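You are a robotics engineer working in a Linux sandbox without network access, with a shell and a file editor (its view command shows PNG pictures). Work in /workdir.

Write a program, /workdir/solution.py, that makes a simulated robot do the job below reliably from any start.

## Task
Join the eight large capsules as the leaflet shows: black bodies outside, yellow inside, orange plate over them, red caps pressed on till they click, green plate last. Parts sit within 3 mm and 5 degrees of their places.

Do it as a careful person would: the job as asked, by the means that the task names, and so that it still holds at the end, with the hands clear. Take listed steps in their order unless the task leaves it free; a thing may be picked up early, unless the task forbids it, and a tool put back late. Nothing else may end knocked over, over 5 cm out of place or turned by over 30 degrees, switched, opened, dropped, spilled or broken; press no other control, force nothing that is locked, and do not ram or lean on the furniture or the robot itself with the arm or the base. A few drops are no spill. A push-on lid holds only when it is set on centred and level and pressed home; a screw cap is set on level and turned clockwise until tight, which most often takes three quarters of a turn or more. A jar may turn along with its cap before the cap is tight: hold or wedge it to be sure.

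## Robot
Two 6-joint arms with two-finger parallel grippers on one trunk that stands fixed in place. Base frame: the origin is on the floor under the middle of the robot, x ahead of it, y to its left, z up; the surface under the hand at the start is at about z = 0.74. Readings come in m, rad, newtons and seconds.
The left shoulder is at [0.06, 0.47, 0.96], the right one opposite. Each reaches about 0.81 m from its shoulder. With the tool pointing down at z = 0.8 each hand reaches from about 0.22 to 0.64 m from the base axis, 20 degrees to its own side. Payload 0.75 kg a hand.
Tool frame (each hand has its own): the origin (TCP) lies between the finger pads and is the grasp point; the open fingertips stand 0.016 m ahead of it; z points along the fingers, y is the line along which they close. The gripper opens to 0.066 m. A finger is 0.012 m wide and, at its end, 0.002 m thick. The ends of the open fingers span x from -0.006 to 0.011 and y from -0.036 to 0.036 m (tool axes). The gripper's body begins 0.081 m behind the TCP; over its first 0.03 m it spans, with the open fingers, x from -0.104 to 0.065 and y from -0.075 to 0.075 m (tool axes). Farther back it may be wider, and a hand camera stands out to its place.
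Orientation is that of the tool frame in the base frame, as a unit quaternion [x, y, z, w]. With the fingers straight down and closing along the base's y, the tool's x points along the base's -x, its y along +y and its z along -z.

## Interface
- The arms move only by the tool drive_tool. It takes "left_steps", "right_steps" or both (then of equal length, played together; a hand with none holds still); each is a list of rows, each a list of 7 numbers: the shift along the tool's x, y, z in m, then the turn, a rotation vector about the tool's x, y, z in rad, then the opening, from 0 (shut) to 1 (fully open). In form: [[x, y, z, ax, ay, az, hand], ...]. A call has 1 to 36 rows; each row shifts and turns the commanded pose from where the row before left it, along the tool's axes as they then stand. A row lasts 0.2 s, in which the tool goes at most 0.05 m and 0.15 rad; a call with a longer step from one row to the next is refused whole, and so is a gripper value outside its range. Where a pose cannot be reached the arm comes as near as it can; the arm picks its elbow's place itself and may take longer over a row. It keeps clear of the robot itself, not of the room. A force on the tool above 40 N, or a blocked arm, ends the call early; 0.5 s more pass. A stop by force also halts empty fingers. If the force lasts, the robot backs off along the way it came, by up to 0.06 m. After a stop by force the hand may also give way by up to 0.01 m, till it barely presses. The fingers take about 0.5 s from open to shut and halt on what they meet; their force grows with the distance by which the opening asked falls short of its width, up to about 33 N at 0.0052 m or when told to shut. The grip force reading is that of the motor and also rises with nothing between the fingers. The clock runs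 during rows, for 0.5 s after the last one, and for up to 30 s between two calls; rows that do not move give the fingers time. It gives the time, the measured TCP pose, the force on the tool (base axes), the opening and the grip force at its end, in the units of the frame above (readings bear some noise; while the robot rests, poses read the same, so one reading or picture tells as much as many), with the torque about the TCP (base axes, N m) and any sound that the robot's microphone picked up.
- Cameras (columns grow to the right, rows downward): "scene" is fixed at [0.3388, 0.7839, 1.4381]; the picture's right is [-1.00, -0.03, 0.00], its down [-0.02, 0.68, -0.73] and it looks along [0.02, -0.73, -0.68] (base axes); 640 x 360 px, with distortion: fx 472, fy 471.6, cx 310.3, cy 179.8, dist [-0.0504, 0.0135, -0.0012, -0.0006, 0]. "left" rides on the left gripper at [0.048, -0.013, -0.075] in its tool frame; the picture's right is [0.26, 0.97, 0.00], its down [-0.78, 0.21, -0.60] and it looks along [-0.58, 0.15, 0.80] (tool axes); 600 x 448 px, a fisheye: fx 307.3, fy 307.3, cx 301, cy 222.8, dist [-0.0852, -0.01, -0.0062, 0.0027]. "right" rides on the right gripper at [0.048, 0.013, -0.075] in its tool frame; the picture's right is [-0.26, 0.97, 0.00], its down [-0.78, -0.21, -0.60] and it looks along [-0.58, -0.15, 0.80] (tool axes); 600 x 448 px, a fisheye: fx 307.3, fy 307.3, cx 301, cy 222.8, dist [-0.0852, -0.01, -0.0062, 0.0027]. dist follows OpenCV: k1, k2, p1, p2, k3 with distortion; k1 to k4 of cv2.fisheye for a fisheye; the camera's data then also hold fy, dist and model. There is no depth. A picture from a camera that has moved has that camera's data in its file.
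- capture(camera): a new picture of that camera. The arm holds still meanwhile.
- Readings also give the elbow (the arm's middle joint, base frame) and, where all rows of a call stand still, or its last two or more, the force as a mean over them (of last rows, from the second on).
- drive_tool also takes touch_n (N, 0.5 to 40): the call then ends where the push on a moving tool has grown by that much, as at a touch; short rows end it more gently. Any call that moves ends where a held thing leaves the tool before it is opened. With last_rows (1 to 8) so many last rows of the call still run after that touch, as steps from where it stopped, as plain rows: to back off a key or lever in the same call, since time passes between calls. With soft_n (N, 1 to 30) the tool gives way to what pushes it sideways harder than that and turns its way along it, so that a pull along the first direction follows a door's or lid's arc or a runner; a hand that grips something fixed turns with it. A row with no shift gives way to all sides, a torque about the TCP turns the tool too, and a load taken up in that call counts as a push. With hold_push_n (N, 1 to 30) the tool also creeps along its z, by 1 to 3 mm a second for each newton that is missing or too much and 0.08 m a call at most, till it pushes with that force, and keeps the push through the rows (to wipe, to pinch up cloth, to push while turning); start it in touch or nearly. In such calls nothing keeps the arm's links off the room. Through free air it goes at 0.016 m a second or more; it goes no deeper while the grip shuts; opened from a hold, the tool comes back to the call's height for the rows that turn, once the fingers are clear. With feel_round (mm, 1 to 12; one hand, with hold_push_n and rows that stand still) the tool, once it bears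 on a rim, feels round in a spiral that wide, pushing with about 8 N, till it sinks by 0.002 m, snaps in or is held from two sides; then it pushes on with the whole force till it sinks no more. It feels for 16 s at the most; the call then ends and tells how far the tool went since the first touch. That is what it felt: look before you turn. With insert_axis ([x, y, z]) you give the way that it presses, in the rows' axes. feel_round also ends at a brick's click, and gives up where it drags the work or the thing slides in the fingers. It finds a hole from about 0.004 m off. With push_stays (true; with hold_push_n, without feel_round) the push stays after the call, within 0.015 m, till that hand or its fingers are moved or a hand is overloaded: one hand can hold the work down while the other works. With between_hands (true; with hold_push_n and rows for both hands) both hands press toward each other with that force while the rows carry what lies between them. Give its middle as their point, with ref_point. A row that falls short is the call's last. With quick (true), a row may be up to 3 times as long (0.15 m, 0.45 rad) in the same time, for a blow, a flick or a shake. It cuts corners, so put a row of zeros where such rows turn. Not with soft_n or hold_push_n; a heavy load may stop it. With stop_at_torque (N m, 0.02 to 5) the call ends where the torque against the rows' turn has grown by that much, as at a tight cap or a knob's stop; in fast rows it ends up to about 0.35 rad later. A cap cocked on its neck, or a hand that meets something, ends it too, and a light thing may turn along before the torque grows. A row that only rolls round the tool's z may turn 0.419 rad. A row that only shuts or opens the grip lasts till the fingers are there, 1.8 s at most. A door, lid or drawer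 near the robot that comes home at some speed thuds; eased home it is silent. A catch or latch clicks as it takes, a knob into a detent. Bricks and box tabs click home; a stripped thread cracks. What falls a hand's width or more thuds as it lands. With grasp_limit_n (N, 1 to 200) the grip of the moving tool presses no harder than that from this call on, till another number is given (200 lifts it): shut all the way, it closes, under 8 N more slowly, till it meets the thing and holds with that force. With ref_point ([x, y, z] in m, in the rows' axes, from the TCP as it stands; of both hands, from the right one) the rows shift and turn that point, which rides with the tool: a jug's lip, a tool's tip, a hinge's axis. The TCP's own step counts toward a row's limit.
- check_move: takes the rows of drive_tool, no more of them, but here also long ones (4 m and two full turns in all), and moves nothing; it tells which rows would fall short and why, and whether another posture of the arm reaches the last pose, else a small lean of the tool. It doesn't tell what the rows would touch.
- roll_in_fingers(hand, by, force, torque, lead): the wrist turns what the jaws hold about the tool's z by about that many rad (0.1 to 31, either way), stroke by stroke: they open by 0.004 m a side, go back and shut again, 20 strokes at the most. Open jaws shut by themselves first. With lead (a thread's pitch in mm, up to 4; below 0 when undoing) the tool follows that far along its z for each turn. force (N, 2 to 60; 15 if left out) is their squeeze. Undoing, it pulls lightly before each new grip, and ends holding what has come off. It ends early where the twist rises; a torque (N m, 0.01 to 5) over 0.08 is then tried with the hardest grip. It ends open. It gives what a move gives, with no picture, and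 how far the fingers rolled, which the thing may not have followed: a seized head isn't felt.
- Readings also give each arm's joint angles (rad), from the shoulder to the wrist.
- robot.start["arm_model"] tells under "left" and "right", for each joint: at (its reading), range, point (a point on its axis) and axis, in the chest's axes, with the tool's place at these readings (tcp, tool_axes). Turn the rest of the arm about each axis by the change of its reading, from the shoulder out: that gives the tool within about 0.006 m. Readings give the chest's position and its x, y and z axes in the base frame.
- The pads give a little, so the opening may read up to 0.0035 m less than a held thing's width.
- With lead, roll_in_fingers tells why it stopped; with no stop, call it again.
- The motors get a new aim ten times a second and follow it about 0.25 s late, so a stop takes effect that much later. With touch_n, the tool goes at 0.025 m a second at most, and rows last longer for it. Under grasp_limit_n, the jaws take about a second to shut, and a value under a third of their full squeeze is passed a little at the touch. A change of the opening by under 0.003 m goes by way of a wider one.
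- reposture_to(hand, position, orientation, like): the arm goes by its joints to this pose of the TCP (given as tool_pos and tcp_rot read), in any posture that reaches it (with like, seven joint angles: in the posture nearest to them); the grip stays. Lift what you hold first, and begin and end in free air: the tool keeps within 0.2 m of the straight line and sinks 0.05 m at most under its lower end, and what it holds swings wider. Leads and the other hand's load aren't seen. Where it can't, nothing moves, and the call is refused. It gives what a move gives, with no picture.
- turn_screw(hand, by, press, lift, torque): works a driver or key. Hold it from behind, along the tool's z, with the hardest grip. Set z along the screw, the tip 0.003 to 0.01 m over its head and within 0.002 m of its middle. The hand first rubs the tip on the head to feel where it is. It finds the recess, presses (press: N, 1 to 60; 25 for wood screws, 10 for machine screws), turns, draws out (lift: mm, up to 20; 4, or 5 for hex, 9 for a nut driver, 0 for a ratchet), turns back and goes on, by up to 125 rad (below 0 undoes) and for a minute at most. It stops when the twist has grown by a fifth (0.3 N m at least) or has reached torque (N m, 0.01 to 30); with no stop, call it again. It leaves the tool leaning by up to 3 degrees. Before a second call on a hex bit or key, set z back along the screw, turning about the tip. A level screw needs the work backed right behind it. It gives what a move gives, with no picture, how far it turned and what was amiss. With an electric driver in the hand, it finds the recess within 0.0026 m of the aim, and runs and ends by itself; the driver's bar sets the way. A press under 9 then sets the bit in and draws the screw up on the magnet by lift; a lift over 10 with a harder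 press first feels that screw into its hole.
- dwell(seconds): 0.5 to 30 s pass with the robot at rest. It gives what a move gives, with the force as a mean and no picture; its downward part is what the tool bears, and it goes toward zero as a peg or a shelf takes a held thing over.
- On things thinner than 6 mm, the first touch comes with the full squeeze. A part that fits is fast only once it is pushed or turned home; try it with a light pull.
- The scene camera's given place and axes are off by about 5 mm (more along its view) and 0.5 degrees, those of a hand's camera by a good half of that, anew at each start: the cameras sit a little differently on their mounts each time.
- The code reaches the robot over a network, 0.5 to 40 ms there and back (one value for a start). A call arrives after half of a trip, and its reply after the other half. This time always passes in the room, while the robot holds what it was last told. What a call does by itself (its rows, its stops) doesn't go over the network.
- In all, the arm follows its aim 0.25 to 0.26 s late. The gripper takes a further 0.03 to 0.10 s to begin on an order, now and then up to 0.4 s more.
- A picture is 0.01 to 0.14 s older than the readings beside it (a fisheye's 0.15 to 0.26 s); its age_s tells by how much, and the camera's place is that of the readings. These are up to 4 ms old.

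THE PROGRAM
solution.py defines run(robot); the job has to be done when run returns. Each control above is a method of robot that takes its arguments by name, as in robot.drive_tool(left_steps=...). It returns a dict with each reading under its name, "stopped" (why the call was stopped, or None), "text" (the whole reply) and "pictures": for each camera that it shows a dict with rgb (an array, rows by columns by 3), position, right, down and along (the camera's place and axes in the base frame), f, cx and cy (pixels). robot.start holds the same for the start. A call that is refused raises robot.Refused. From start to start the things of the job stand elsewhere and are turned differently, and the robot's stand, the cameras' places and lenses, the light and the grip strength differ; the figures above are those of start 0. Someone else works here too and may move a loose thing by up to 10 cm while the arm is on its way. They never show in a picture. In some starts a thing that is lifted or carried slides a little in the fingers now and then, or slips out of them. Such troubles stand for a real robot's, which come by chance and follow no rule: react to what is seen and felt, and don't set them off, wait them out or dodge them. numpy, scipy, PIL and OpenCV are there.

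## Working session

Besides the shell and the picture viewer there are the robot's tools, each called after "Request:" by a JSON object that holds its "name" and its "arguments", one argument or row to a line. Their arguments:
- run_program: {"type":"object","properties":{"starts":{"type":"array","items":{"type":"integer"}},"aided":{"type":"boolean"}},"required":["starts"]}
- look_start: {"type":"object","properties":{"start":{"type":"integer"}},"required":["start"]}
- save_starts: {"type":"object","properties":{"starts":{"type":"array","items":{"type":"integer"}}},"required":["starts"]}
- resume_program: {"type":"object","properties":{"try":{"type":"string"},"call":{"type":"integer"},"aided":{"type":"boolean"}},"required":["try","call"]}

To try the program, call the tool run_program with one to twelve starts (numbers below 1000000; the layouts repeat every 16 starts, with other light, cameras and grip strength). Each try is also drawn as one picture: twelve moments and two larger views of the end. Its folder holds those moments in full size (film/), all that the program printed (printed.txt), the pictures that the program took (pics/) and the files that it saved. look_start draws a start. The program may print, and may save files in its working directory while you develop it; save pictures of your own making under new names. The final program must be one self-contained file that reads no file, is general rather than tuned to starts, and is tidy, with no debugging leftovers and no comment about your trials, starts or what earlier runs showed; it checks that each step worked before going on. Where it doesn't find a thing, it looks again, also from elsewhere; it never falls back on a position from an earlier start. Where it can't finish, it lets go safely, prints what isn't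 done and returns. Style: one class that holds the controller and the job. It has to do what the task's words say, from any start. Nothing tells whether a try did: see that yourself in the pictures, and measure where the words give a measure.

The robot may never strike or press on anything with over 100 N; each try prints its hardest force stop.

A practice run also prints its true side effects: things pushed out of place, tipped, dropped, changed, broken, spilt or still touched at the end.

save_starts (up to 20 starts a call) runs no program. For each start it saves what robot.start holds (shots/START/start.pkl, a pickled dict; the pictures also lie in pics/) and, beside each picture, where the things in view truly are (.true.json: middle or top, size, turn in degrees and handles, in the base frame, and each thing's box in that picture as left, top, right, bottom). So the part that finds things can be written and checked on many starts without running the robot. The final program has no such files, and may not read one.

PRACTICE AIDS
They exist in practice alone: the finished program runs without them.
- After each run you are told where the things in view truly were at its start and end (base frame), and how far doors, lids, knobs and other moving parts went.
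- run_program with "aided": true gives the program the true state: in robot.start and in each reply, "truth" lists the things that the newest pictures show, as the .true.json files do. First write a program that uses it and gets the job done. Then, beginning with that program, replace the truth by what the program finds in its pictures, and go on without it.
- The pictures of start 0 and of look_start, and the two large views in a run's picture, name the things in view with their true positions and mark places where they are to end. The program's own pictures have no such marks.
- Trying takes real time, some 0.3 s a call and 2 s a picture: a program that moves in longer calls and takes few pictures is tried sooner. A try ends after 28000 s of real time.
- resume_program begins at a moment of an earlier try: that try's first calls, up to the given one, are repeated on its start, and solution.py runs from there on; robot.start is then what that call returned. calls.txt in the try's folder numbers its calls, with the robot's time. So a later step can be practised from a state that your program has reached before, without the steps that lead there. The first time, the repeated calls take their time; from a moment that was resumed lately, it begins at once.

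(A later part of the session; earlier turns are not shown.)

```bash
cd /workdir; sed -n 1,470p dev/sol.py
```

```text
"""Joins eight capsules in the plate fixture, as the leaflet shows.

All places are in the fixture's frame: its origin is on the floor under the middle of the base plate, x points
away from the robot and y along the plate. The arms' readings are some degrees off, so each hand camera keeps
measuring its own pose from the fixture's edges, and a filter learns each arm's errors from that.
"""
import re
from types import SimpleNamespace

import cv2
import numpy as np
from scipy.spatial.transform import Rotation

# ---------------------------------------------------------------------------------------------- geometry

UP = np.array([0.0, 0.0, 1.0])


def spin(axis, angle):
    """Rotation matrices about a coordinate axis."""
    turn = np.zeros(np.shape(angle) + (3, 3))
    i, j = (axis + 1) % 3, (axis + 2) % 3
    turn[..., axis, axis] = 1
    turn[..., i, i] = turn[..., j, j] = np.cos(angle)
    turn[..., j, i] = np.sin(angle)
    turn[..., i, j] = -np.sin(angle)
    return turn


def pose(place=(0, 0, 0), turn=np.eye(3)):
    place = np.asarray(place, float)
    out = np.zeros(np.broadcast_shapes(place.shape[:-1], turn.shape[:-2]) + (4, 4))
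    out[..., :3, :3], out[..., :3, 3], out[..., 3, 3] = turn, place, 1
    return out


def inverse(frame):
    back = frame[..., :3, :3].swapaxes(-1, -2)
    return pose(-(back @ frame[..., :3, 3:])[..., 0], back)


def apply(frame, points):
    """Points given in a frame, in that frame's parent."""
    points = np.asarray(points, float)
    shift = frame[..., :3, 3] if points.ndim == 1 else frame[..., None, :3, 3]
    return (frame[..., :3, :3] @ points.T).swapaxes(-1, -min(points.ndim, 2)) + shift


def turn_of(vector):
    return Rotation.from_rotvec(vector).as_matrix()


def vector_of(turn):
    return Rotation.from_matrix(turn).as_rotvec()


def twist(step, pivot=(0, 0, 0)):
    """The motion that turns by step[3:] about the pivot and shifts by step[:3]."""
    turn = turn_of(step[3:])
    return pose(step[:3] + pivot - turn @ pivot, turn)


def difference(start, end):
    """Shift and turn from one pose to another, in their parent's axes."""
    return np.r_[end[:3, 3] - start[:3, 3], vector_of(end[:3, :3] @ start[:3, :3].T)]


def shifted(frame, shift):
    return pose(frame[..., :3, 3] + shift, frame[..., :3, :3])


def unit(vector):
    return vector / (np.linalg.norm(vector, axis=-1, keepdims=True) + 1e-12)


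def hand_turn(heading, pitch):
    """Fingers down, closing level; a positive pitch tips them toward the heading and brings the camera low."""
    return spin(2, heading) @ spin(1, np.pi - pitch)


# ---------------------------------------------------------------------------------------------- the arms

UPPER_ARM = np.array([0.05955, 0.0, 0.3])
FOREARM, WRIST_TO_TCP = 0.3, 0.1997
JOINT_LOW = np.array([-2.6, -1.7, 0.42, -2.2, 0.16, -2.9])
JOINT_HIGH = np.array([2.6, 1.24, 2.95, 2.2, 2.1, 2.9])
AIM_HIGH = np.array([3.0, 1.215, 3.05, 3.0, 2.19, 2.96])         # the motors are never aimed beyond this
STIFFNESS = np.array([43.0, 265.0, 227.0, 10.4, 37.0, 10.4])     # of the motors, N m / rad
FRICTION = np.array([4.5, 13.0, 9.0, 4.5, 5.5, 5.5]) * 1e-3      # how far each joint trails its aim, rad
LEAST_TURN = np.array([0.4, 0.6, 0.8, 1.5, 1.0, 4.0]) * 1e-3      # a joint is left alone for less than this, rad
FULL_GAP = 0.066


def chain(shoulder, joints):
    """The tool's pose, a point on each joint's axis, and the axes."""
    turns = [spin(2, joints[0])]
    for axis, angle in ((1, joints[1]), (1, joints[2] - np.pi / 2), (0, joints[3]), (1, joints[4]), (0, joints[5])):
        turns.append(turns[-1] @ spin(axis, angle))
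    elbow = shoulder + turns[1] @ UPPER_ARM
    wrist = elbow + turns[2][:, 0] * FOREARM
    tool = pose(wrist + turns[5][:, 0] * WRIST_TO_TCP, turns[5] @ spin(1, np.pi / 2))
    axes = [turn[:, axis] for turn, axis in zip(turns, (2, 1, 1, 0, 1, 0))]
    return tool, np.array([shoulder, shoulder, elbow, wrist, wrist, wrist]), np.array(axes)


def jacobian(shoulder, joints):
    tool, points, axes = chain(shoulder, joints)
    return np.c_[np.cross(axes, tool[:3, 3] - points), axes].T


def solve_joints(shoulder, tool):
    """Elbow-up joint angles for tool poses; NaN beyond the arm's length."""
    wrist = tool[..., :3, 3] - tool[..., :3, 2] * WRIST_TO_TCP - shoulder
    span, upper = np.linalg.norm(wrist, axis=-1), np.linalg.norm(UPPER_ARM)
    crank = np.arctan2(UPPER_ARM[0], UPPER_ARM[2])
    with np.errstate(invalid="ignore"):
        at_shoulder = np.arccos((upper ** 2 + span ** 2 - FOREARM ** 2) / (2 * upper * span))
        at_elbow = np.arccos((upper ** 2 + FOREARM ** 2 - span ** 2) / (2 * upper * FOREARM))
    waist = np.arctan2(wrist[..., 1], wrist[..., 0])
    lift = np.arccos(wrist[..., 2] / span) - at_shoulder - crank
    bend = np.pi - at_elbow + crank
    forearm = spin(2, waist) @ spin(1, lift + bend - np.pi / 2)
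    rest = forearm.swapaxes(-1, -2) @ tool[..., :3, :3] @ spin(1, -np.pi / 2)
    return np.stack([waist, lift, bend, np.arctan2(rest[..., 1, 0], -rest[..., 2, 0]),
                     np.arccos(np.clip(rest[..., 0, 0], -1, 1)), np.arctan2(rest[..., 0, 1], rest[..., 0, 2])], -1)


def joint_room(joints):
    """How far the joints are from the nearest limit, in rad; negative when out of reach."""
    return np.nan_to_num(np.minimum(joints - JOINT_LOW, JOINT_HIGH - joints).min(-1), nan=-1.0)


# ---------------------------------------------------------------------------------------------- pictures

# An edge's kind says how (light, warmth, greenness) change from its outside to its inside, scaled to about 1.
WOOD, WALL, GREEN, TINT, SHADE, ORANGE = range(6)
SIGNATURES = np.array([[0, 2, 0], [1.7, 0, 0], [0, 0, 2.5], [0, 2.9, 0], [3.3, 0, 0], [0, 1, 0]], np.float32)
EITHER_WAY = np.array([False, False, False, True, True, False])


def prepare(raw):
    """A picture with its lens, its colour features and the mask of the pixels that can show the table."""
    turn = Rotation.from_matrix(np.array([raw["right"], raw["down"], raw["along"]]).T).as_matrix()
    colour = cv2.GaussianBlur(raw["rgb"].astype(np.float32), (0, 0), 0.8)
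    red, green, blue = np.moveaxis(np.log(colour + 15), -1, 0)
    features = np.dstack([np.log(colour.mean(2) + 15), red - blue, green - (red + blue) / 2])
    free, fisheye = np.zeros(colour.shape[:2], bool), raw.get("model") == "fisheye"
    free[3:-3, 3:-3] = True
    if fisheye:
        down, right = (np.indices(free.shape) - [[[raw["cy"]]], [[raw["cx"]]]]) / raw["f"]
        free &= (np.hypot(right, down) < 0.94) & (down < 0.6)
    return SimpleNamespace(colour=colour, features=features, free=free, fisheye=fisheye,
                           focal=np.array([raw["f"], raw.get("fy", raw["f"])]),
                           centre=np.array([raw["cx"], raw["cy"]]), lens=np.array(raw["dist"]),
                           camera=pose(raw["position"], turn))


def project(picture, points):
    """Pixels of points given in the camera's frame."""
    k, side = picture.lens, points[..., :2]
    if picture.fisheye:
        radius = np.linalg.norm(side, axis=-1) + 1e-12
        angle = np.minimum(np.arctan2(radius, points[..., 2]), 1.45)
        flat = side * (angle * np.polyval(np.r_[k[::-1], 1], angle ** 2) / radius)[..., None]
    else:
        flat = side / np.maximum(points[..., 2:], 1e-3)
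        square = (flat ** 2).sum(-1, keepdims=True)
        skew = k[[3, 2]]
        flat = flat * (np.polyval([k[4], k[1], k[0], 1], square) + 2 * (flat @ skew)[..., None]) + skew * square
    return picture.centre + picture.focal * flat


def pixels_of(picture, points):
    return project(picture, apply(inverse(picture.camera), points))


def on_level(picture, pixels, height):
    """Where the pixels' rays meet a level plane."""
    flat = ((np.reshape(pixels, (-1, 1, 2)) - picture.centre) / picture.focal).astype(float)
    undo = cv2.fisheye.undistortPoints if picture.fisheye else cv2.undistortPoints
    flat = undo(flat, np.eye(3), picture.lens)[:, 0]
    rays = np.c_[flat, np.ones(len(flat))] @ picture.camera[:3, :3].T
    return picture.camera[:3, 3] + rays * (height - picture.camera[2, 3]) / np.minimum(rays[:, 2:], -1e-3)


def sample(image, pixels):
    pixels = np.atleast_3d(pixels[None] if pixels.ndim == 2 else pixels).astype(np.float32)
    return cv2.remap(image, pixels[..., 0], pixels[..., 1], cv2.INTER_LINEAR, borderMode=cv2.BORDER_REPLICATE)


def lookup(image, pixels):
    rows, columns = image.shape[:2]
    return image[np.clip(np.rint(pixels[..., 1]), 0, rows - 1).astype(int),
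                 np.clip(np.rint(pixels[..., 0]), 0, columns - 1).astype(int)]


def pixel_slopes(picture, view, points, pivot):
    """How the points' pixels move with a twist of their object about the pivot."""
    seen = apply(view, points)
    by_shift = np.stack([project(picture, seen + 1e-5 * axis) for axis in view[:3, :3].T], -1)
    by_shift = (by_shift - project(picture, seen)[..., None]) / 1e-5
    return np.concatenate([by_shift, np.cross((points - pivot)[:, None], by_shift)], -1)


def edge_normals(picture, view, points, along, outward):
    """Pixels of edge points and the edges' outward normals in the picture."""
    pixels = project(picture, apply(view, points))
    run = project(picture, apply(view, points + 1e-4 * along)) - pixels
    out = project(picture, apply(view, points + 1e-4 * outward)) - pixels
    normals = unit(run[:, ::-1] * [1, -1])
    return pixels, normals * np.sign((normals * out).sum(1))[:, None]


def rim_outline(edges):
    """The outline of level rims; rows of edges are point, outward direction and kind."""
    def outline(picture, view):
        points, outward = edges[:, :3], edges[:, 3:6]
        pixels, normals = edge_normals(picture, view, points, np.cross(UP, outward), outward)
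        facing = (unit(inverse(view)[:3, 3] - points) * outward).sum(1)
        keep = (unit(apply(view, points))[:, 2] > 0.45) & (np.abs(facing - 0.14) > 0.06) & lookup(picture.free, pixels)
        kinds = np.where(facing > 0.14, WALL, edges[:, 6]).astype(int)[keep]

        def contrast(lines):
            values = (sample(picture.features, lines) * SIGNATURES[kinds][:, None]).sum(2)
            drop = values[:, :-4] - values[:, 4:]
            return np.where(EITHER_WAY[kinds][:, None], np.abs(drop), drop) * lookup(picture.free, lines[:, 2:-2])
        return SimpleNamespace(points=points[keep], pixels=pixels[keep], normals=normals[keep], kinds=kinds,
                               contrast=contrast)
    return outline


def trace(picture, edges, reach):
    """Offsets and strengths of the fitting edges along each normal."""
    steps = np.arange(-reach - 2, reach + 3)
    lines = edges.pixels[:, None] + steps[:, None] * edges.normals[:, None]
    contrast, colour = edges.contrast(lines), sample(picture.colour, lines)
    slope = np.linalg.norm(colour[:, 2:] - colour[:, :-2], axis=2)
    before, here, after = slope[:, :-2], slope[:, 1:-1], slope[:, 2:]
    offsets = steps[2:-2] + 0.5 * (before - after) / np.minimum(before - 2 * here + after, -1e-6)
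    peaks = (here >= before) & (here > after) & (contrast > 0.25)
    return np.where(peaks, offsets, 0), np.where(peaks, np.minimum(contrast, 1), 0)


def fit(picture, view, outline, spread, pivot=np.zeros(3), guess=None, blurs=(3, 2, 1.2, 0.8, 0.6, 0.6), noise=2.0):
    """Moves an object by twist(spread @ z) till its outline lies on the picture's edges; z is a unit normal a priori.

    view is the object's pose in the camera's frame. Gives the step, z, its information and how much was matched.
    """
    z = np.zeros(spread.shape[1]) if guess is None else guess.copy()
    prior = np.eye(len(z))
    information, weights = prior, np.zeros(1)
    for blur in blurs:
        motion = twist(spread @ z, pivot)
        edges = outline(picture, view @ motion)
        if len(edges.points) < 6:
            weights = np.zeros(1)
            break
        slopes = pixel_slopes(picture, view, apply(motion, edges.points), apply(motion, pivot))
        slopes = np.einsum("ni,nik->nk", edges.normals, slopes) @ spread
        offsets, strengths = trace(picture, edges, int(2.5 * blur + 2))
        change, rows = np.zeros(len(z)), np.arange(len(offsets))
        for _ in range(3):
            support = strengths / (1 + ((offsets - (slopes @ change)[:, None]) / blur) ** 2) ** 2
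            best = support.argmax(1)
            weights = support[rows, best]
            weighted = slopes.T * weights / noise ** 2
            information = weighted @ slopes + prior
            change = np.linalg.solve(information, weighted @ offsets[rows, best] - z)
        z += change
    return SimpleNamespace(step=spread @ z, z=z, information=information, score=weights.sum(), share=weights.mean())


def best_fit(picture, view, outline, spread, pivot, guesses, **options):
    """The best of the fits that begin at these guesses."""
    return max((fit(picture, view, outline, spread, pivot, guess, **options) for guess in guesses),
               key=lambda found: found.score - 0.3 * found.z @ found.z)


def lattice(*axes):
    return np.stack(np.meshgrid(*axes), -1).reshape(-1, len(axes)).astype(float)


def search(picture, view, outline, spread, pivot=np.zeros(3), tries=4000):
    """Like fit, for level rims that may lie far from where they are expected."""
    edges, random = outline(picture, view), np.random.default_rng(0)
    chosen = random.permutation(len(edges.points))[:400]
    slopes = (pixel_slopes(picture, view, edges.points[chosen], pivot) @ spread).astype(np.float32)
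    if len(chosen) < 12 or np.linalg.norm(slopes, axis=(1, 2)).mean() < 3:
        return fit(picture, view, outline, spread, pivot)
    small = cv2.resize(picture.features, None, fx=0.5, fy=0.5, interpolation=cv2.INTER_AREA)
    across, down = cv2.Sobel(small, -1, 1, 0) / 4, cv2.Sobel(small, -1, 0, 1) / 4
    bins = np.rint(np.arctan2(*edges.normals[chosen].T[::-1]) * 6 / np.pi).astype(int) % 12
    keys, which = np.unique(edges.kinds[chosen] * 12 + bins, return_inverse=True)
    maps = []
    for kind, angle in zip(keys // 12, keys % 12 * np.pi / 6):
        x, y = across @ SIGNATURES[kind], down @ SIGNATURES[kind]
        drop, skew = -x * np.cos(angle) - y * np.sin(angle), np.abs(y * np.cos(angle) - x * np.sin(angle))
        drop = np.clip((np.abs(drop) if EITHER_WAY[kind] else drop) - skew, 0, 0.7) * picture.free[::2, ::2]
        maps.append(cv2.GaussianBlur(cv2.dilate(drop.astype(np.float32), np.ones((2, 2))), (0, 0), 1))
    maps, pixels = np.array(maps), edges.pixels[chosen, :, None].astype(np.float32)

    def ranked(guesses):
        at = ((pixels + slopes @ guesses.T.astype(np.float32)) / 2 + 0.5).astype(int)
        hits = maps[which[:, None], at[:, 1].clip(0, maps.shape[1] - 1), at[:, 0].clip(0, maps.shape[2] - 1)]
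        return guesses[np.argsort(0.3 * (guesses ** 2).sum(1) - hits.sum(0))]

    guesses = ranked(random.normal(size=(tries, spread.shape[1])))
    for scatter in (0.3, 0.15, 0.08):
        near = np.repeat(guesses[:30], 40, 0)
        guesses = ranked(np.vstack([guesses[:30], near + scatter * random.normal(size=near.shape)]))
    distinct = [np.zeros(spread.shape[1])]
    for guess in guesses[:200]:
        if len(distinct) < 5 and all(np.abs(slopes @ (guess - other)).mean() > 3 for other in distinct):
            distinct.append(guess)
    return best_fit(picture, view, outline, spread, pivot, distinct)


def finger_outline(gap):
    """The straight edges of both fingertips that a hand camera sees against the table."""
    corners = np.array([[8.48, 0, 15.12], [8.48, 2.36, 15.12], [-1.21, 0, 15.14], [14.64, 15.09, -15], [-21.1, 5.49, -40]])
    corners = corners / 1e3 + [0, gap / 2, 0]
    rows = [np.r_[start + (end - start) * t, end - start, start + (end - start) * t - finger.mean(0)]
            for finger in (corners, corners * [1, -1, 1])
            for (start, end), count in ((finger[[1, 3]], 14), (finger[[0, 2]], 7), (finger[[2, 4]], 16))
            for t in np.linspace(0.12, 0.88, count)]
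    points, along, outward = np.hsplit(np.array(rows), 3)

    def outline(picture, view):
        def contrast(lines):
            light = sample(picture.features, lines)[..., 0]
            return (light[:, 4:] - light[:, :-4]) * 2 * (light[:, :-4] < 4.85)
        pixels, normals = edge_normals(picture, view, points, unit(along), unit(outward))
        return SimpleNamespace(points=points, pixels=pixels, normals=normals, contrast=contrast)
    return outline


def patches(mask, least):
    """The pixels of each connected patch of a mask."""
    count, labels, stats, _ = cv2.connectedComponentsWithStats(mask.astype(np.uint8))
    return [np.argwhere(labels == k)[:, ::-1] for k in range(1, count) if stats[k, cv2.CC_STAT_AREA] >= least]


# ---------------------------------------------------------------------------------------------- the kit

TABLE, BOARD, RACK_TOP, PEG_TOP, STEEL_TOP, BASE_TOP, PIN_TOP = 0.74, 0.752, 0.766, 0.759, 0.764, 0.778, 0.814
BUILT_TOP, TABLE_EDGE = 0.805, -0.24
BOARD_MIDDLE, BOARD_HALF = np.array([-0.035, 0.0]), np.array([0.1593, 0.3145])
PLATE_HALF, STEEL_HALF, RACK_HALF = np.array([0.029, 0.098]), np.array([0.045, 0.11]), np.array([0.015, 0.0762])
HOLES = np.array([(x, y) for x in (0.014, -0.014) for y in (-0.054, -0.018, 0.018, 0.054)])
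PINS = np.array([(0, -0.084), (0, 0.084)])
RACKS = np.array([(-0.02, 0.22), (-0.11, 0.22)])
RACK_HOLES = np.array([(x, y + step) for x, y in RACKS for step in (-0.06, -0.02, 0.02, 0.06)])
PEGS = RACK_HOLES * [1, -1]
PLATE_RESTS = np.array([(-0.125, 0.0), (0.09, -0.213)])
RESTS = np.array([(x, y + step) for x, y in PLATE_RESTS for step in (-0.036, 0.036)])
REST_HALF, REST_TOP = np.array([0.024, 0.005]), 0.764
PAD = np.array([0.0036, 0.0, 0.0095])          # the point between the fingertips that holds a thing, tool frame
TIP, TIP_HALF = np.array([0.0036, 0.0, 0.0151]), np.array([0.0045, 0.0, 0.0])
HEADINGS = np.arange(48) * np.pi / 24


def corners(middle, half, heading=0.0):
    signs = np.array([(-1, -1), (1, -1), (1, 1), (-1, 1)])
    return signs * half @ spin(2, heading)[:2, :2].T + np.asarray(middle)[:2]


def ring_edges(centres, height, radius, kind, hole=True, count=12):
    angles = (np.arange(count) + 0.5) * 2 * np.pi / count
    spokes = np.c_[np.cos(angles), np.sin(angles), 0 * angles]
    return np.vstack([np.c_[spokes * radius + [x, y, height], -spokes if hole else spokes, np.full(count, kind)]
                      for x, y in centres])


def box_edges(centre, height, half, kind, step=0.008):
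    rows = []
    for axis in (0, 1):
        across, along, length = np.eye(3)[axis], np.eye(3)[1 - axis], half[1 - axis] - 0.004
        for side in (-1, 1):
            rows += [np.r_[np.r_[centre, height] + side * half[axis] * across + t * along, side * across, kind]
                     for t in np.linspace(-length, length, int(2 * length / step) + 2)]
    return np.array(rows)


def plate_edges(height, kind, hole, pin_hole):
    return np.vstack([box_edges((0, 0), height, PLATE_HALF, kind), ring_edges(HOLES, height, hole, kind),
                      ring_edges(PINS, height, pin_hole, kind, count=8)])


LANDMARKS = np.vstack([box_edges(BOARD_MIDDLE, BOARD, BOARD_HALF, TINT, 0.012),
                       *(box_edges(rack, RACK_TOP, RACK_HALF, WOOD) for rack in RACKS),
                       ring_edges(RACK_HOLES, RACK_TOP, 0.0074, WALL), ring_edges(PEGS, PEG_TOP, 0.0061, WOOD, False),
                       box_edges((0, 0), STEEL_TOP, STEEL_HALF, SHADE), box_edges((0, 0), BASE_TOP, PLATE_HALF, GREEN),
                       ring_edges(HOLES, BASE_TOP, 0.0076, GREEN, count=16)])


def way_to_hold(turns, holds, costs, width, gap):
    """A thing's poses in the hand when the pads, turned like that, are at these points of it, and the fingers' gaps."""
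    return SimpleNamespace(grips=inverse(pose(holds - turns @ PAD, turns)).reshape(-1, 4, 4), costs=np.repeat(costs, len(turns)),
                           width=width, gap=gap, release=min(width + 0.007, FULL_GAP))


def solid(profile, hold, rests, mouth=None):
    """A part that is round about its z and held at that height.

    The profile lists height over its middle and radius, in mm. The rests list the tilts at which it stays put, first
    upright and then on its side, each with the head start that it gets when they are told apart.
    """
    profile = np.array(profile) / 1e3
    radius, rings = profile[:, 1].max(), [ring_edges([(0, 0)], *ring, 0, False, 24) for ring in profile]
    normals = [ring[:, 3:6] * rise - UP * flare for ring, (rise, flare) in zip(rings, unit(np.gradient(profile, axis=0)))]
    normals[0], normals[-1] = normals[0] * 0 - UP, normals[-1] * 0 + UP
    turns, shallow = hand_turn(0, np.arange(72) * np.pi / 36), np.array([0, 0.002])[:, None, None]
    across = way_to_hold(turns, hold * UP - shallow * turns[:, :, 2], [0, 0.3], 2 * radius, 2 * radius + 0.02)
    return SimpleNamespace(hull=np.vstack(rings)[:, :3], normals=np.vstack(normals), half=profile[-1, 0], radius=radius,
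                           rests=rests, mouth=mouth, tips=-profile[-1:, :1] * UP, spins=spin(2, HEADINGS), ways=[across])


def plate(half, kind, hole):
    """A plate of that half thickness; it is held across or, far from the robot, between a hole and its end."""
    def pad_heights(turns, depth):
        return half - depth - (np.array([(-0.0048, 0, 0.0056), (0.0049, 0, 0.0056)]) @ turns[:, 2].T).min(0)

    turns, along = hand_turn(np.pi / 2, np.arange(-12, 13) * np.pi / 36), np.arange(-4, 5) * 0.012
    holds = along[:, None, None] * np.eye(3)[1] + pad_heights(turns, min(2 * half, half + 0.004))[:, None] * UP
    across = way_to_hold(turns, holds, 300 * along ** 2, 2 * PLATE_HALF[0], FULL_GAP)
    turns, ends = hand_turn(0, np.arange(-6, 7) * np.pi / 36), corners((0, 0), np.array([HOLES[0, 0], 0.079]))
    holds = np.c_[ends, np.zeros(4)][:, None] + pad_heights(turns, 0.006)[:, None] * UP
    by_end = way_to_hold(turns, holds, [3] * 4, 0.038, 0.046)
    rim = box_edges((0, 0), 0, PLATE_HALF, 0)[:, :3]
    return SimpleNamespace(hull=np.vstack([rim + half * UP, rim - half * UP]), half=half, spins=spin(2, np.array([0, np.pi])),
                           edges=plate_edges(half, kind, hole, 0.00445), tips=np.c_[PINS, [-half] * 2], ways=[across, by_end])


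BODY = solid([(-17, 1.8), (-16.2, 3.8), (-14.5, 5.7), (-12.3, 6.7), (-10, 7), (16.9, 7), (16.95, 7), (17, 7)],
             0.009, [(0, 0.35), (np.pi / 2, 0)])
CAP = solid([(-10.2, 8.4), (-10.1, 8.4), (2.5, 8.4), (4.5, 8.1), (6.5, 7.2), (8.2, 5.7), (9.5, 3.6), (10.2, 1)],
            0.001, [(0, 0.03), (2.04, 0), (np.pi / 2, 0), (2.67, 0), (np.pi, 0.04)],
            ring_edges([(0, 0)], -0.0102, 0.0078, 0)[:, :3])
PARTS = {"yellow": BODY, "black": BODY, "red": CAP}
PLATES = {"orange": plate(0.003, ORANGE, 0.00785), "green": plate(0.0065, GREEN, 0.0087)}
SHAPES = {**PARTS, **PLATES}

SEATS = {"orange": 0.781 * UP, "green": 0.7905 * UP}
# The leaflet's steps: what goes where, and from how far above its seat it is guided.
STEPS = [*(("yellow", np.r_[HOLES[k], 0.781], 0.014) for k in (1, 2, 5, 6)),
         *(("black", np.r_[HOLES[k], 0.781], 0.014) for k in (0, 3, 4, 7)),
         ("orange", SEATS["orange"], 0.036),
         *(("red", np.r_[hole, 0.7945], 0.014) for hole in HOLES),
         ("green", SEATS["green"], 0.030)]
# How a plate may sit on its pins, from its seat: home, or stuck askew either way.
ON_PINS = [pose(), pose(0.011 * UP, spin(0, -0.1)), pose(0.011 * UP, spin(0, 0.1))]
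# How else a plate may lie, from flat on the table: propped up along a side or at an end, or on top of the fixture.
PROPPED = [*(pose(0.02 * abs(roll) * UP, spin(1, roll)) for roll in (-0.7, -0.35, 0.35, 0.7)),
           *(pose(0.02 * UP, spin(0, tilt)) for tilt in (-0.25, 0.25)), pose(0.045 * UP)]
COVERED = {"orange": ("yellow", "black"), "green": ("red",)}


# ---------------------------------------------------------------------------------------------- room for the hand

MAP_CORNER, MAP_CELL, MAP_SHAPE = np.array([-0.6, -0.9]), 0.002, (550, 900)
TALLEST = BOARD + 2 * BODY.half                 # no loose part stands higher
HOVER = 0.05


def finger_slices(gap):
    """Points round the finger on the tool's +y side, for each of several cuts from its tip to its root."""
    sections = np.array([[15.5, -1.5, 8.8, 0, 2.6], [-15, -12.5, 15, 2, 15.5], [-40, -22, 22, 4, 30], [-55, -30, 30, 4, 44]])
    slices = []
    for z in (15.5, 12, 8, 4, 0, -5, -10, -15, -22, -30, -38, -46, -55, -68):
        back, front, inner, outer = (np.interp(-z, -sections[:, 0], column) for column in sections[:, 1:].T)
```

```bash
cd /workdir; sed -n 470,830p dev/sol.py
```

```text
        back, front, inner, outer = (np.interp(-z, -sections[:, 0], column) for column in sections[:, 1:].T)
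        slices.append(np.array([(x, y + gap * 500, z) for x in np.linspace(back, front, 3 if z > -12 else 5)
                                for y in np.linspace(inner, outer, 2 if z > -12 else 3)]) / 1e3)
    return slices


def hand_points(gap):
    """Points on the fingers, and round the gripper's body with some margin, in the tool frame."""
    finger = np.vstack(finger_slices(gap))
    body = [(x, y, -74) for x in np.linspace(-42, 42, 7) for y in np.linspace(-82, 82, 13)]
    cameras = [(-55, -76), (-68, -78), (-81, -81), (-95, -84), (-110, -88), (-114, -105), (-114, -125),
               (40, -57), (52, -59), (63, -64), (70, -73), (76, -84), (76, -100)]
    body += [(x, y, z) for x, z in cameras for y in np.linspace(-38, 38, 7)]
    return np.vstack([finger, finger * [1, -1, 1], np.array(body) / 1e3])


def cells(points):
    return np.clip((points[..., :2] - MAP_CORNER) / MAP_CELL, 0, np.subtract(MAP_SHAPE, 1)).astype(int)


def height_at(heights, points):
    at = cells(np.asarray(points))
    return heights[at[..., 0], at[..., 1]]


def raise_area(heights, points, top):
    """Raises a height map to top within the convex hull of the points."""
    mask = np.zeros(MAP_SHAPE, np.uint8)
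    at = (np.asarray(points)[:, 1::-1] - MAP_CORNER[::-1]) / MAP_CELL - 0.5
    cv2.fillConvexPoly(mask, cv2.convexHull(np.rint(at * 16).astype(np.int32)), 1, shift=4)
    np.maximum(heights, top, out=heights, where=mask > 0)


def raise_disc(heights, centre, radius, top):
    raise_area(heights, ring_edges([centre[:2]], 0, radius, 0), top)


def widened(heights, margin):
    size = 2 * round(margin / MAP_CELL) + 1
    return cv2.dilate(heights, cv2.getStructuringElement(cv2.MORPH_ELLIPSE, (size, size)))


def clearance(heights, tools, points):
    """How far the lowest of the points stays above the height map, for each tool pose."""
    placed = apply(tools, points)
    return (placed[..., 2] - height_at(heights, placed)).min(-1)


def fixture_heights():
    heights = np.full(MAP_SHAPE, TABLE, np.float32)
    boxes = [(BOARD_MIDDLE, BOARD_HALF, BOARD), ((0, 0), STEEL_HALF, STEEL_TOP), ((0, 0), PLATE_HALF, BASE_TOP),
             *((rack, RACK_HALF, RACK_TOP) for rack in RACKS), *((rest, REST_HALF, REST_TOP) for rest in RESTS)]
    for middle, half, top in boxes:
        raise_area(heights, corners(middle, half - MAP_CELL / 2), top)
    for centres, radius, top in ((PEGS, 0.0055, PEG_TOP), (PINS, 0.0035, PIN_TOP)):
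        for centre in centres:
            raise_disc(heights, centre, radius, top)
    return heights


def floor_levels():
    """The levels on which a loose part may rest; 0 where none can be."""
    levels = np.zeros(MAP_SHAPE, np.float32)
    for middle, half, top in (((0.02, 0), (0.27, 0.58), TABLE), (BOARD_MIDDLE, BOARD_HALF + 0.002, BOARD),
                              ((0, 0), STEEL_HALF, STEEL_TOP), ((0, 0), PLATE_HALF, BASE_TOP),
                              *((rack, RACK_HALF, RACK_TOP) for rack in RACKS)):
        raise_area(levels, corners(middle, half), top)
    return levels


def spread_out(points, spacing, count):
    """The first few of the points that keep a spacing from each other."""
    chosen = []
    while len(points) and len(chosen) < count:
        chosen.append(points[0])
        points = points[np.linalg.norm(points - points[0], axis=1) > spacing]
    return chosen


# ---------------------------------------------------------------------------------------------- finding parts

BOARD_SPOTS = np.array([(x, y, BOARD) for x in np.arange(-0.18, 0.12, 0.01) for y in np.arange(-0.3, 0.3, 0.01)])
BOARD_SPOTS = BOARD_SPOTS[height_at(widened(fixture_heights(), 0.02), BOARD_SPOTS) < BOARD + 0.001]
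SOCKETS = np.vstack([np.c_[RACK_HOLES, [BOARD] * 8], np.c_[HOLES, [STEEL_TOP] * 8]]) + BODY.half * UP
TABLE_GRID = np.dstack(np.meshgrid(np.arange(-0.28, 0.3, 0.004), np.arange(-0.58, 0.58, 0.004), 0, indexing="ij"))
TABLE_GRID[..., 2] = np.maximum(height_at(floor_levels(), TABLE_GRID), BOARD) + 0.013


def ramp(values, middle, width):
    return np.clip((values - middle) / width + 0.5, 0, 1)


def sharpened(values):
    """A map with each soft edge made into a step at its middle."""
    high, low = cv2.dilate(values, np.ones((7, 7))), cv2.erode(values, np.ones((7, 7)))
    return low + (high - low) * ramp((values - low) / (high - low + 1e-6), 0.5, 0.3)


def in_view(picture, points):
    ahead = unit(apply(inverse(picture.camera), points))[..., 2] > 0.55
    return ahead & lookup(picture.free, pixels_of(picture, points))


def in_sight(picture, points, heights):
    """Which points show in a picture steeply enough, with nothing of the height map before them."""
    sight = picture.camera[:3, 3] - points
    between = points + sight * np.linspace(0.03, 0.4, 8)[:, None, None]
    return in_view(picture, points) & (unit(sight)[:, 2] > 0.55) & (height_at(heights, between) < between[..., 2]).all(0)


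def board_colour(picture):
    """The colour features of the white board's brighter half, in a list that is empty if too little of it shows."""
    seen = BOARD_SPOTS[in_view(picture, BOARD_SPOTS)]
    if len(seen) < 60:
        return []
    features = lookup(picture.features, pixels_of(picture, seen))
    return [np.median(features[features[:, 0] >= np.median(features[:, 0])], 0)]


def add_colour_maps(picture, whites):
    """Notes how much each pixel looks like each kind of thing, and masks off what is dark beyond the table."""
    white = np.median(whites or [(5.35, 0.1, 0.03)], 0).astype(np.float32)
    light, warmth, green = np.moveaxis(picture.features - white, -1, 0)
    red_green, green_blue = warmth / 2 - green, warmth / 2 + green
    tests = {"red": [ramp(-green, 0.2, 0.2)],
             "yellow": [ramp(np.maximum(green_blue, sharpened(green_blue)), 0.54, 0.2), ramp(-red_green, -0.56, 0.12), ramp(red_green, 0.05, 0.1)],
             "black": [ramp(-light, 0.8, 0.4), ramp(-np.abs(red_green - 0.03), -0.22, 0.1),
                       ramp(-np.abs(green_blue - 0.03), -0.25, 0.1), ramp(warmth, -0.14, 0.1)],
             "orange": [ramp(red_green, 0.45, 0.2), ramp(green, -0.1, 0.1), ramp(green_blue, 0.3, 0.2)],
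             "green": [ramp(green, 0.16, 0.12), ramp(-red_green, 0.15, 0.1)]}
    tests["hollow"] = tests["red"] + [ramp(white[0] + white[2] - np.log(picture.colour[..., 1] + 15), 1.8, 0.3)]
    tests["dull"] = [ramp(-green, 0.1, 0.1), ramp((picture.colour[..., 1] - picture.colour[..., 0]) / np.exp(white[0]), -0.36, 0.08)]
    picture.maps = {kind: np.minimum.reduce(maps) for kind, maps in tests.items()}
    picture.unhidden, dark = picture.free.copy(), np.nonzero(picture.free & (picture.maps["black"] > 0))
    if len(dark[0]):
        picture.free[dark] = on_level(picture, np.c_[dark[::-1]], TABLE)[:, 0] > TABLE_EDGE + 0.002


def contour(pixels):
    return cv2.convexHull(np.asarray(pixels, np.float32))[:, 0]


def silhouette(picture, frame, points):
    return contour(pixels_of(picture, apply(frame, points)))


def covered(shape, polygons, margin=0):
    """The mask of the pixels in convex polygons and within a margin round them."""
    mask = np.zeros(shape[:2], np.uint8)
    for polygon in polygons:
        polygon = np.rint(polygon.clip(-2000, 2000) * 16).astype(np.int32)
        cv2.fillConvexPoly(mask, polygon, 1, shift=4)
        cv2.polylines(mask, [np.r_[polygon, polygon[:1]]], False, 1, 2 * margin + 1, shift=4)
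    return mask > 0


def without(picture, things):
    """The picture with these things masked off."""
    hidden = covered(picture.free.shape, [silhouette(picture, thing.pose, thing.shape.hull) for thing in things], 2)
    return SimpleNamespace(**{**vars(picture), "free": picture.free & ~hidden})


def solid_outline(kind, count=48):
    """The outline of a body or cap against whatever is neither of its colour nor as dark as the fingers."""
    shape = SHAPES[kind]

    def outline(picture, view):
        facing = (unit(inverse(view)[:3, 3] - shape.hull) * shape.normals).sum(1)
        hull = shape.hull[np.isin(shape.hull[:, 2], shape.hull[facing > 0.3, 2])]
        pixels = project(picture, apply(view, hull))
        ring = cv2.convexHull(pixels.astype(np.float32), returnPoints=False)[:, 0]
        ring = np.r_[ring, ring[0]]
        way = np.r_[0, np.cumsum(np.linalg.norm(np.diff(pixels[ring], axis=0), axis=1))]
        marks = (np.arange(count) + 0.5) / count * way[-1]
        along = np.array([np.interp(marks, way, column) for column in np.c_[hull[ring], pixels[ring]].T]).T
        points, pixels = along[:, :3], along[:, 3:]
        normals = unit((np.roll(pixels, 1, 0) - np.roll(pixels, -1, 0))[:, ::-1] * [1, -1])
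        normals *= np.sign((normals * (pixels - pixels.mean(0))).sum())

        def contrast(lines):
            own, dark = sample(picture.maps[kind], lines), sample(picture.maps["black"], lines)
            return own[:, :-4] - np.maximum(own, dark)[:, 4:]
        return SimpleNamespace(points=points, pixels=pixels, normals=normals, contrast=contrast)
    return outline


def fit_held(picture, kind, frame):
    """The pose of a part between the fingers, which close along its y; it may have slid far from where it was."""
    view, outline, blurs = inverse(picture.camera) @ frame, solid_outline(kind), (4, 2, 1.2, 0.8, 0.6)
    near = fit(picture, view, outline, np.diag([0.0025, 0.0006, 0.0009, 0.01, 0.03, 0.001]), blurs=blurs)
    far = best_fit(picture, view, outline, np.diag([0.004, 0.0006, 0.006, 0.01, 0.03, 0.001]), np.zeros(3),
                   lattice((-1, 0, 1), 0, (-1.2, 0, 1.2), 0, 0, 0), blurs=blurs, noise=1.0)
    found = far if far.score > 1.25 * near.score + 2 else near
    return frame @ twist(found.step) if found.share > 0.13 else frame


def part_turn(heading, tilt):
    """A part's axes when its top leans toward the heading."""
    return spin(2, heading) @ spin(1, tilt)


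def tilt_of(frame):
    return np.arccos(np.clip(frame[2, 2], -1, 1))


def stands_at(thing, seat):
    """Whether a thing is upright over its seat, though it may lean or stick there."""
    aside = np.abs(apply(thing.pose, thing.shape.tips) - seat) - np.abs(thing.shape.tips)
    return tilt_of(thing.pose) < 0.5 and np.linalg.norm(aside[:, :2], axis=1).max() < (0.009 if thing.shape is BODY else 0.006)


def pixels_for(picture, place, length):
    """How many pixels a length takes up at a place."""
    return int(picture.focal[0] * length / np.linalg.norm(picture.camera[:3, 3] - place))


def matched(picture, kind, frame, reach, from_side=False):
    """How much of a part's colour lies where it would show, in discs of its width, and where it fits best.

    Its sides count for little where they are seen at a slant, for there they mirror the table. The dark inside of
    a cap does not count from the side, where its shaded flank looks the same.
    """
    shape, eye = SHAPES[kind], apply(inverse(frame), picture.camera[:3, 3])
    pixels = pixels_of(picture, apply(frame, shape.hull))
    facing = (unit(eye - shape.hull) * shape.normals).sum(1)
    low = np.floor(pixels.min(0)) - 1
    size = (np.ceil(pixels.max(0)) - low + 2).astype(int)
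    if size.max() > 250 or (facing > 0.4).sum() < 3:
        return -1.0, frame

    def tally(name, polygon, price):
        stencil = cv2.resize(covered(3 * size[::-1], [(polygon - low) * 3 + 1]).astype(np.float32), size, interpolation=cv2.INTER_AREA)
        window = np.dstack(np.meshgrid(*(start + np.arange(-reach, length + reach) for start, length in zip(low, size))))
        return cv2.matchTemplate((lookup(picture.maps[name], window) - np.float32(price)) * lookup(picture.free, window), stencil, cv2.TM_CCORR)

    scores = 1.2 * tally(kind, contour(pixels), 0.2) + 0.8 * tally(kind, contour(pixels[facing > 0.4]), 0.95)
    if shape.mouth is not None and not from_side:
        scores -= tally("hollow", contour(pixels), 0)
        if facing[0] > 0.1:
            scores += 2.5 * tally("hollow", silhouette(picture, frame, shape.mouth), 0.1)
    near = np.maximum(scores - scores.max() + 0.02 * abs(scores.max()) + 1e-3, 0)
    shift = (np.indices(near.shape)[::-1] * near).sum((1, 2)) / near.sum() - reach
    place = on_level(picture, pixels_of(picture, frame[:3, 3]) + shift, frame[2, 3])[0]
    return scores.max() / (np.pi * (picture.focal[0] * shape.radius / np.linalg.norm(eye)) ** 2), pose(place, frame[:3, :3])


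def rest_height(shape, turn):
    return -(shape.hull @ turn[2]).min()


def tilted(shape, spot, tilt):
    """A part's poses, by heading, when it leans on the level where it would stand upright at the spot."""
    turns = part_turn(HEADINGS, tilt)
    return pose(spot + (rest_height(shape, turns[0]) - shape.half) * UP, turns)


def resting(picture, kind, pixel, level, tilt, heading, side_views=()):
    """A part that rests on a level at this tilt and heading, matched near a pixel and rated in further pictures too."""
    turn = part_turn(heading, tilt)
    place = on_level(picture, pixel, level + rest_height(SHAPES[kind], turn))[0]
    score, frame = matched(picture, kind, pose(place, turn), pixels_for(picture, place, 1.2 * SHAPES[kind].radius) + 1)
    score += sum(matched(view, kind, frame, pixels_for(view, place, 0.003), True)[0] for view in side_views)
    return SimpleNamespace(kind=kind, pose=frame, heading=heading, score=score, lead=0.0, sure=True)


def best_rest(picture, kind, pixel, level, side_views=()):
    """The likeliest of the ways a part may rest, with its lead over the next.

    A cap that shows its inside has a duller red in its middle.
    """
    upright, found = resting(picture, kind, pixel, level, 0, 0), []
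    middle = pixels_of(picture, apply(upright.pose, CAP.mouth * [0.4, 0.4, -0.6]))
    dullness = 2 * max(lookup(picture.maps["dull"], middle).mean() - 0.65, 0)
    for tilt, head_start in SHAPES[kind].rests:
        def rated(heading):
            return resting(picture, kind, pixel, level, tilt, heading, side_views)
        options = [rated(heading) for heading in np.arange(12 if 0 < tilt < np.pi else 1) * np.pi / 6]
        first = max(options, key=lambda option: option.score)
        for option in [first] + [other for other in options if np.cos(other.heading - first.heading) < -0.99]:
            for step in (0.26, 0.13, 0.06) if len(options) > 1 else ():
                option = max(option, rated(option.heading - step), rated(option.heading + step), key=lambda one: one.score)
            option.score += head_start + dullness * (tilt > 2.3)
            found.append(option)
    best = max(found, key=lambda option: option.score)
    best.lead = best.score - max(other.score for other in found if other.pose[:3, 2] @ best.pose[:3, 2] < 0.93)
    return best


def surround(picture, pixels):
    """Pixels a little outside a patch."""
    spokes = ring_edges([(0, 0)], 0, 1, 0, count=24)[:, :2]
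    return pixels[(pixels @ spokes.T).argmax(0)] + 3.5 * spokes


def in_socket(picture, kind, pixel):
    """A body that stands in the hole of a rack or of the base plate that shows nearest to a pixel, or None.

    From straight above, an empty hole looks just like a black body; such a sighting is not sure.
    """
    socket = SOCKETS[np.linalg.norm(pixels_of(picture, SOCKETS + BODY.half * UP) - pixel, axis=1).argmin()]
    score, frame = matched(picture, kind, pose(socket), 8)
    if score > 0.6 and np.linalg.norm(frame[:3, 3] - socket) < 0.002:
        sure = kind != "black" or unit(picture.camera[:3, 3] - socket)[2] < 0.97
        return SimpleNamespace(kind=kind, pose=pose(socket), score=score, lead=1.0, sure=sure)
    return None


def sightings(picture, kind, floor, ground):
    """The parts of a kind in a picture; how they rest is told only for those seen closely from above."""
    shape, holes, light = SHAPES[kind], pixels_of(picture, SOCKETS - 0.006 * UP), picture.features[..., 0]
    least = max(3, pixels_for(picture, picture.camera[:3, 3] * [1, 1, 0] + BOARD * UP, 0.006 * (kind == "black")) | 1)
    mask = cv2.morphologyEx((picture.free & (picture.maps[kind] > 0.5)).astype(np.uint8), cv2.MORPH_OPEN,
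                            cv2.getStructuringElement(cv2.MORPH_ELLIPSE, (least, least)))
    for pixels in patches(mask, 20):
        middle, ring = pixels.mean(0), surround(picture, pixels)
        spot = on_level(picture, middle, BOARD + shape.half)
        sight, level = picture.camera[:3, 3] - spot[0], float(height_at(floor, spot[0]))
        distance = np.linalg.norm(sight)
        size = picture.focal[0] * shape.radius / distance
        if not (1.8 < len(pixels) / size ** 2 < 16 and level > 0 and in_sight(picture, spot + 0.02 * UP, ground)[0]):
            continue
        whole = lookup(picture.unhidden, ring).all()
        close = whole and distance < 0.2 and sight[2] > 0.88 * distance
        hole_gap = np.linalg.norm(holes - middle, axis=1).min() / size
        seen = in_socket(picture, kind, middle) if shape is BODY and distance < 0.33 and hole_gap < 3 else None
        if not seen:
            blurred = np.percentile(lookup(light, ring), 40) - np.median(lookup(light, pixels)) < 0.42
            if kind == "black" and (hole_gap < 1 or blurred):
                continue
            seen = best_rest(picture, kind, middle, level) if close else resting(picture, kind, middle, level, 0, 0)
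        seen.doubt = distance * (0.3 + np.arccos(sight[2] / distance)) + (not close) + (not whole)
        if seen.score > 0.45:
            yield seen


def best_box(evidence):
    """The level pose of the plate-sized box on the table grid that holds the most evidence, and how full it is."""
    best = (-1.0, None)
    for heading in np.arange(36) * np.pi / 36:
        stencil = covered((53, 53), [corners((0, 0), PLATE_HALF, heading)[:, ::-1] / 0.004 + 26]).astype(np.float32)
        sums = cv2.filter2D(evidence, -1, stencil / stencil.sum(), borderType=cv2.BORDER_CONSTANT)
        if sums.max() > best[0]:
            best = sums.max(), pose(TABLE_GRID.reshape(-1, 3)[sums.argmax()], spin(2, heading))
    return best


# ---------------------------------------------------------------------------------------------- the job

# Spreads of an arm's errors: joint offsets, place of its foot, tool offset, and a part that varies with posture.
ERROR_SPREAD = np.r_[0.015, 0.015, 0.02, 0.04, 0.04, 0.04, 0.012, 0.012, 0.003,
                     [0.001] * 3, [0.004] * 3, [0.0009] * 3, [0.002] * 3]
LOCAL = slice(15, 21)


# Room wanted round the hand, and what a pose costs that has less.
MARGINS = ((0.0, np.inf), (0.002, 2.5), (0.004, 0.7), (0.008, 0.25))
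# Places to look at on each arm's side when searching the table.
LOOKOUTS = ((-0.06, 0.08), (-0.06, 0.22), (0.03, 0.15), (0.06, 0.36), (-0.12, 0.38), (-0.16, 0.12), (0.1, 0.04))
# Offsets to try in turn when a thing does not enter its seat.
NUDGES = np.array([(0, 0), (0, 0), (1, 0), (-1, 0), (0, 1), (0, -1), (1.6, 1.6), (-1.6, -1.6), (1.6, -1.6), (-1.6, 1.6)]) * 1.2e-3
# Forces with which a thing is pressed home, one after the other, N.
```

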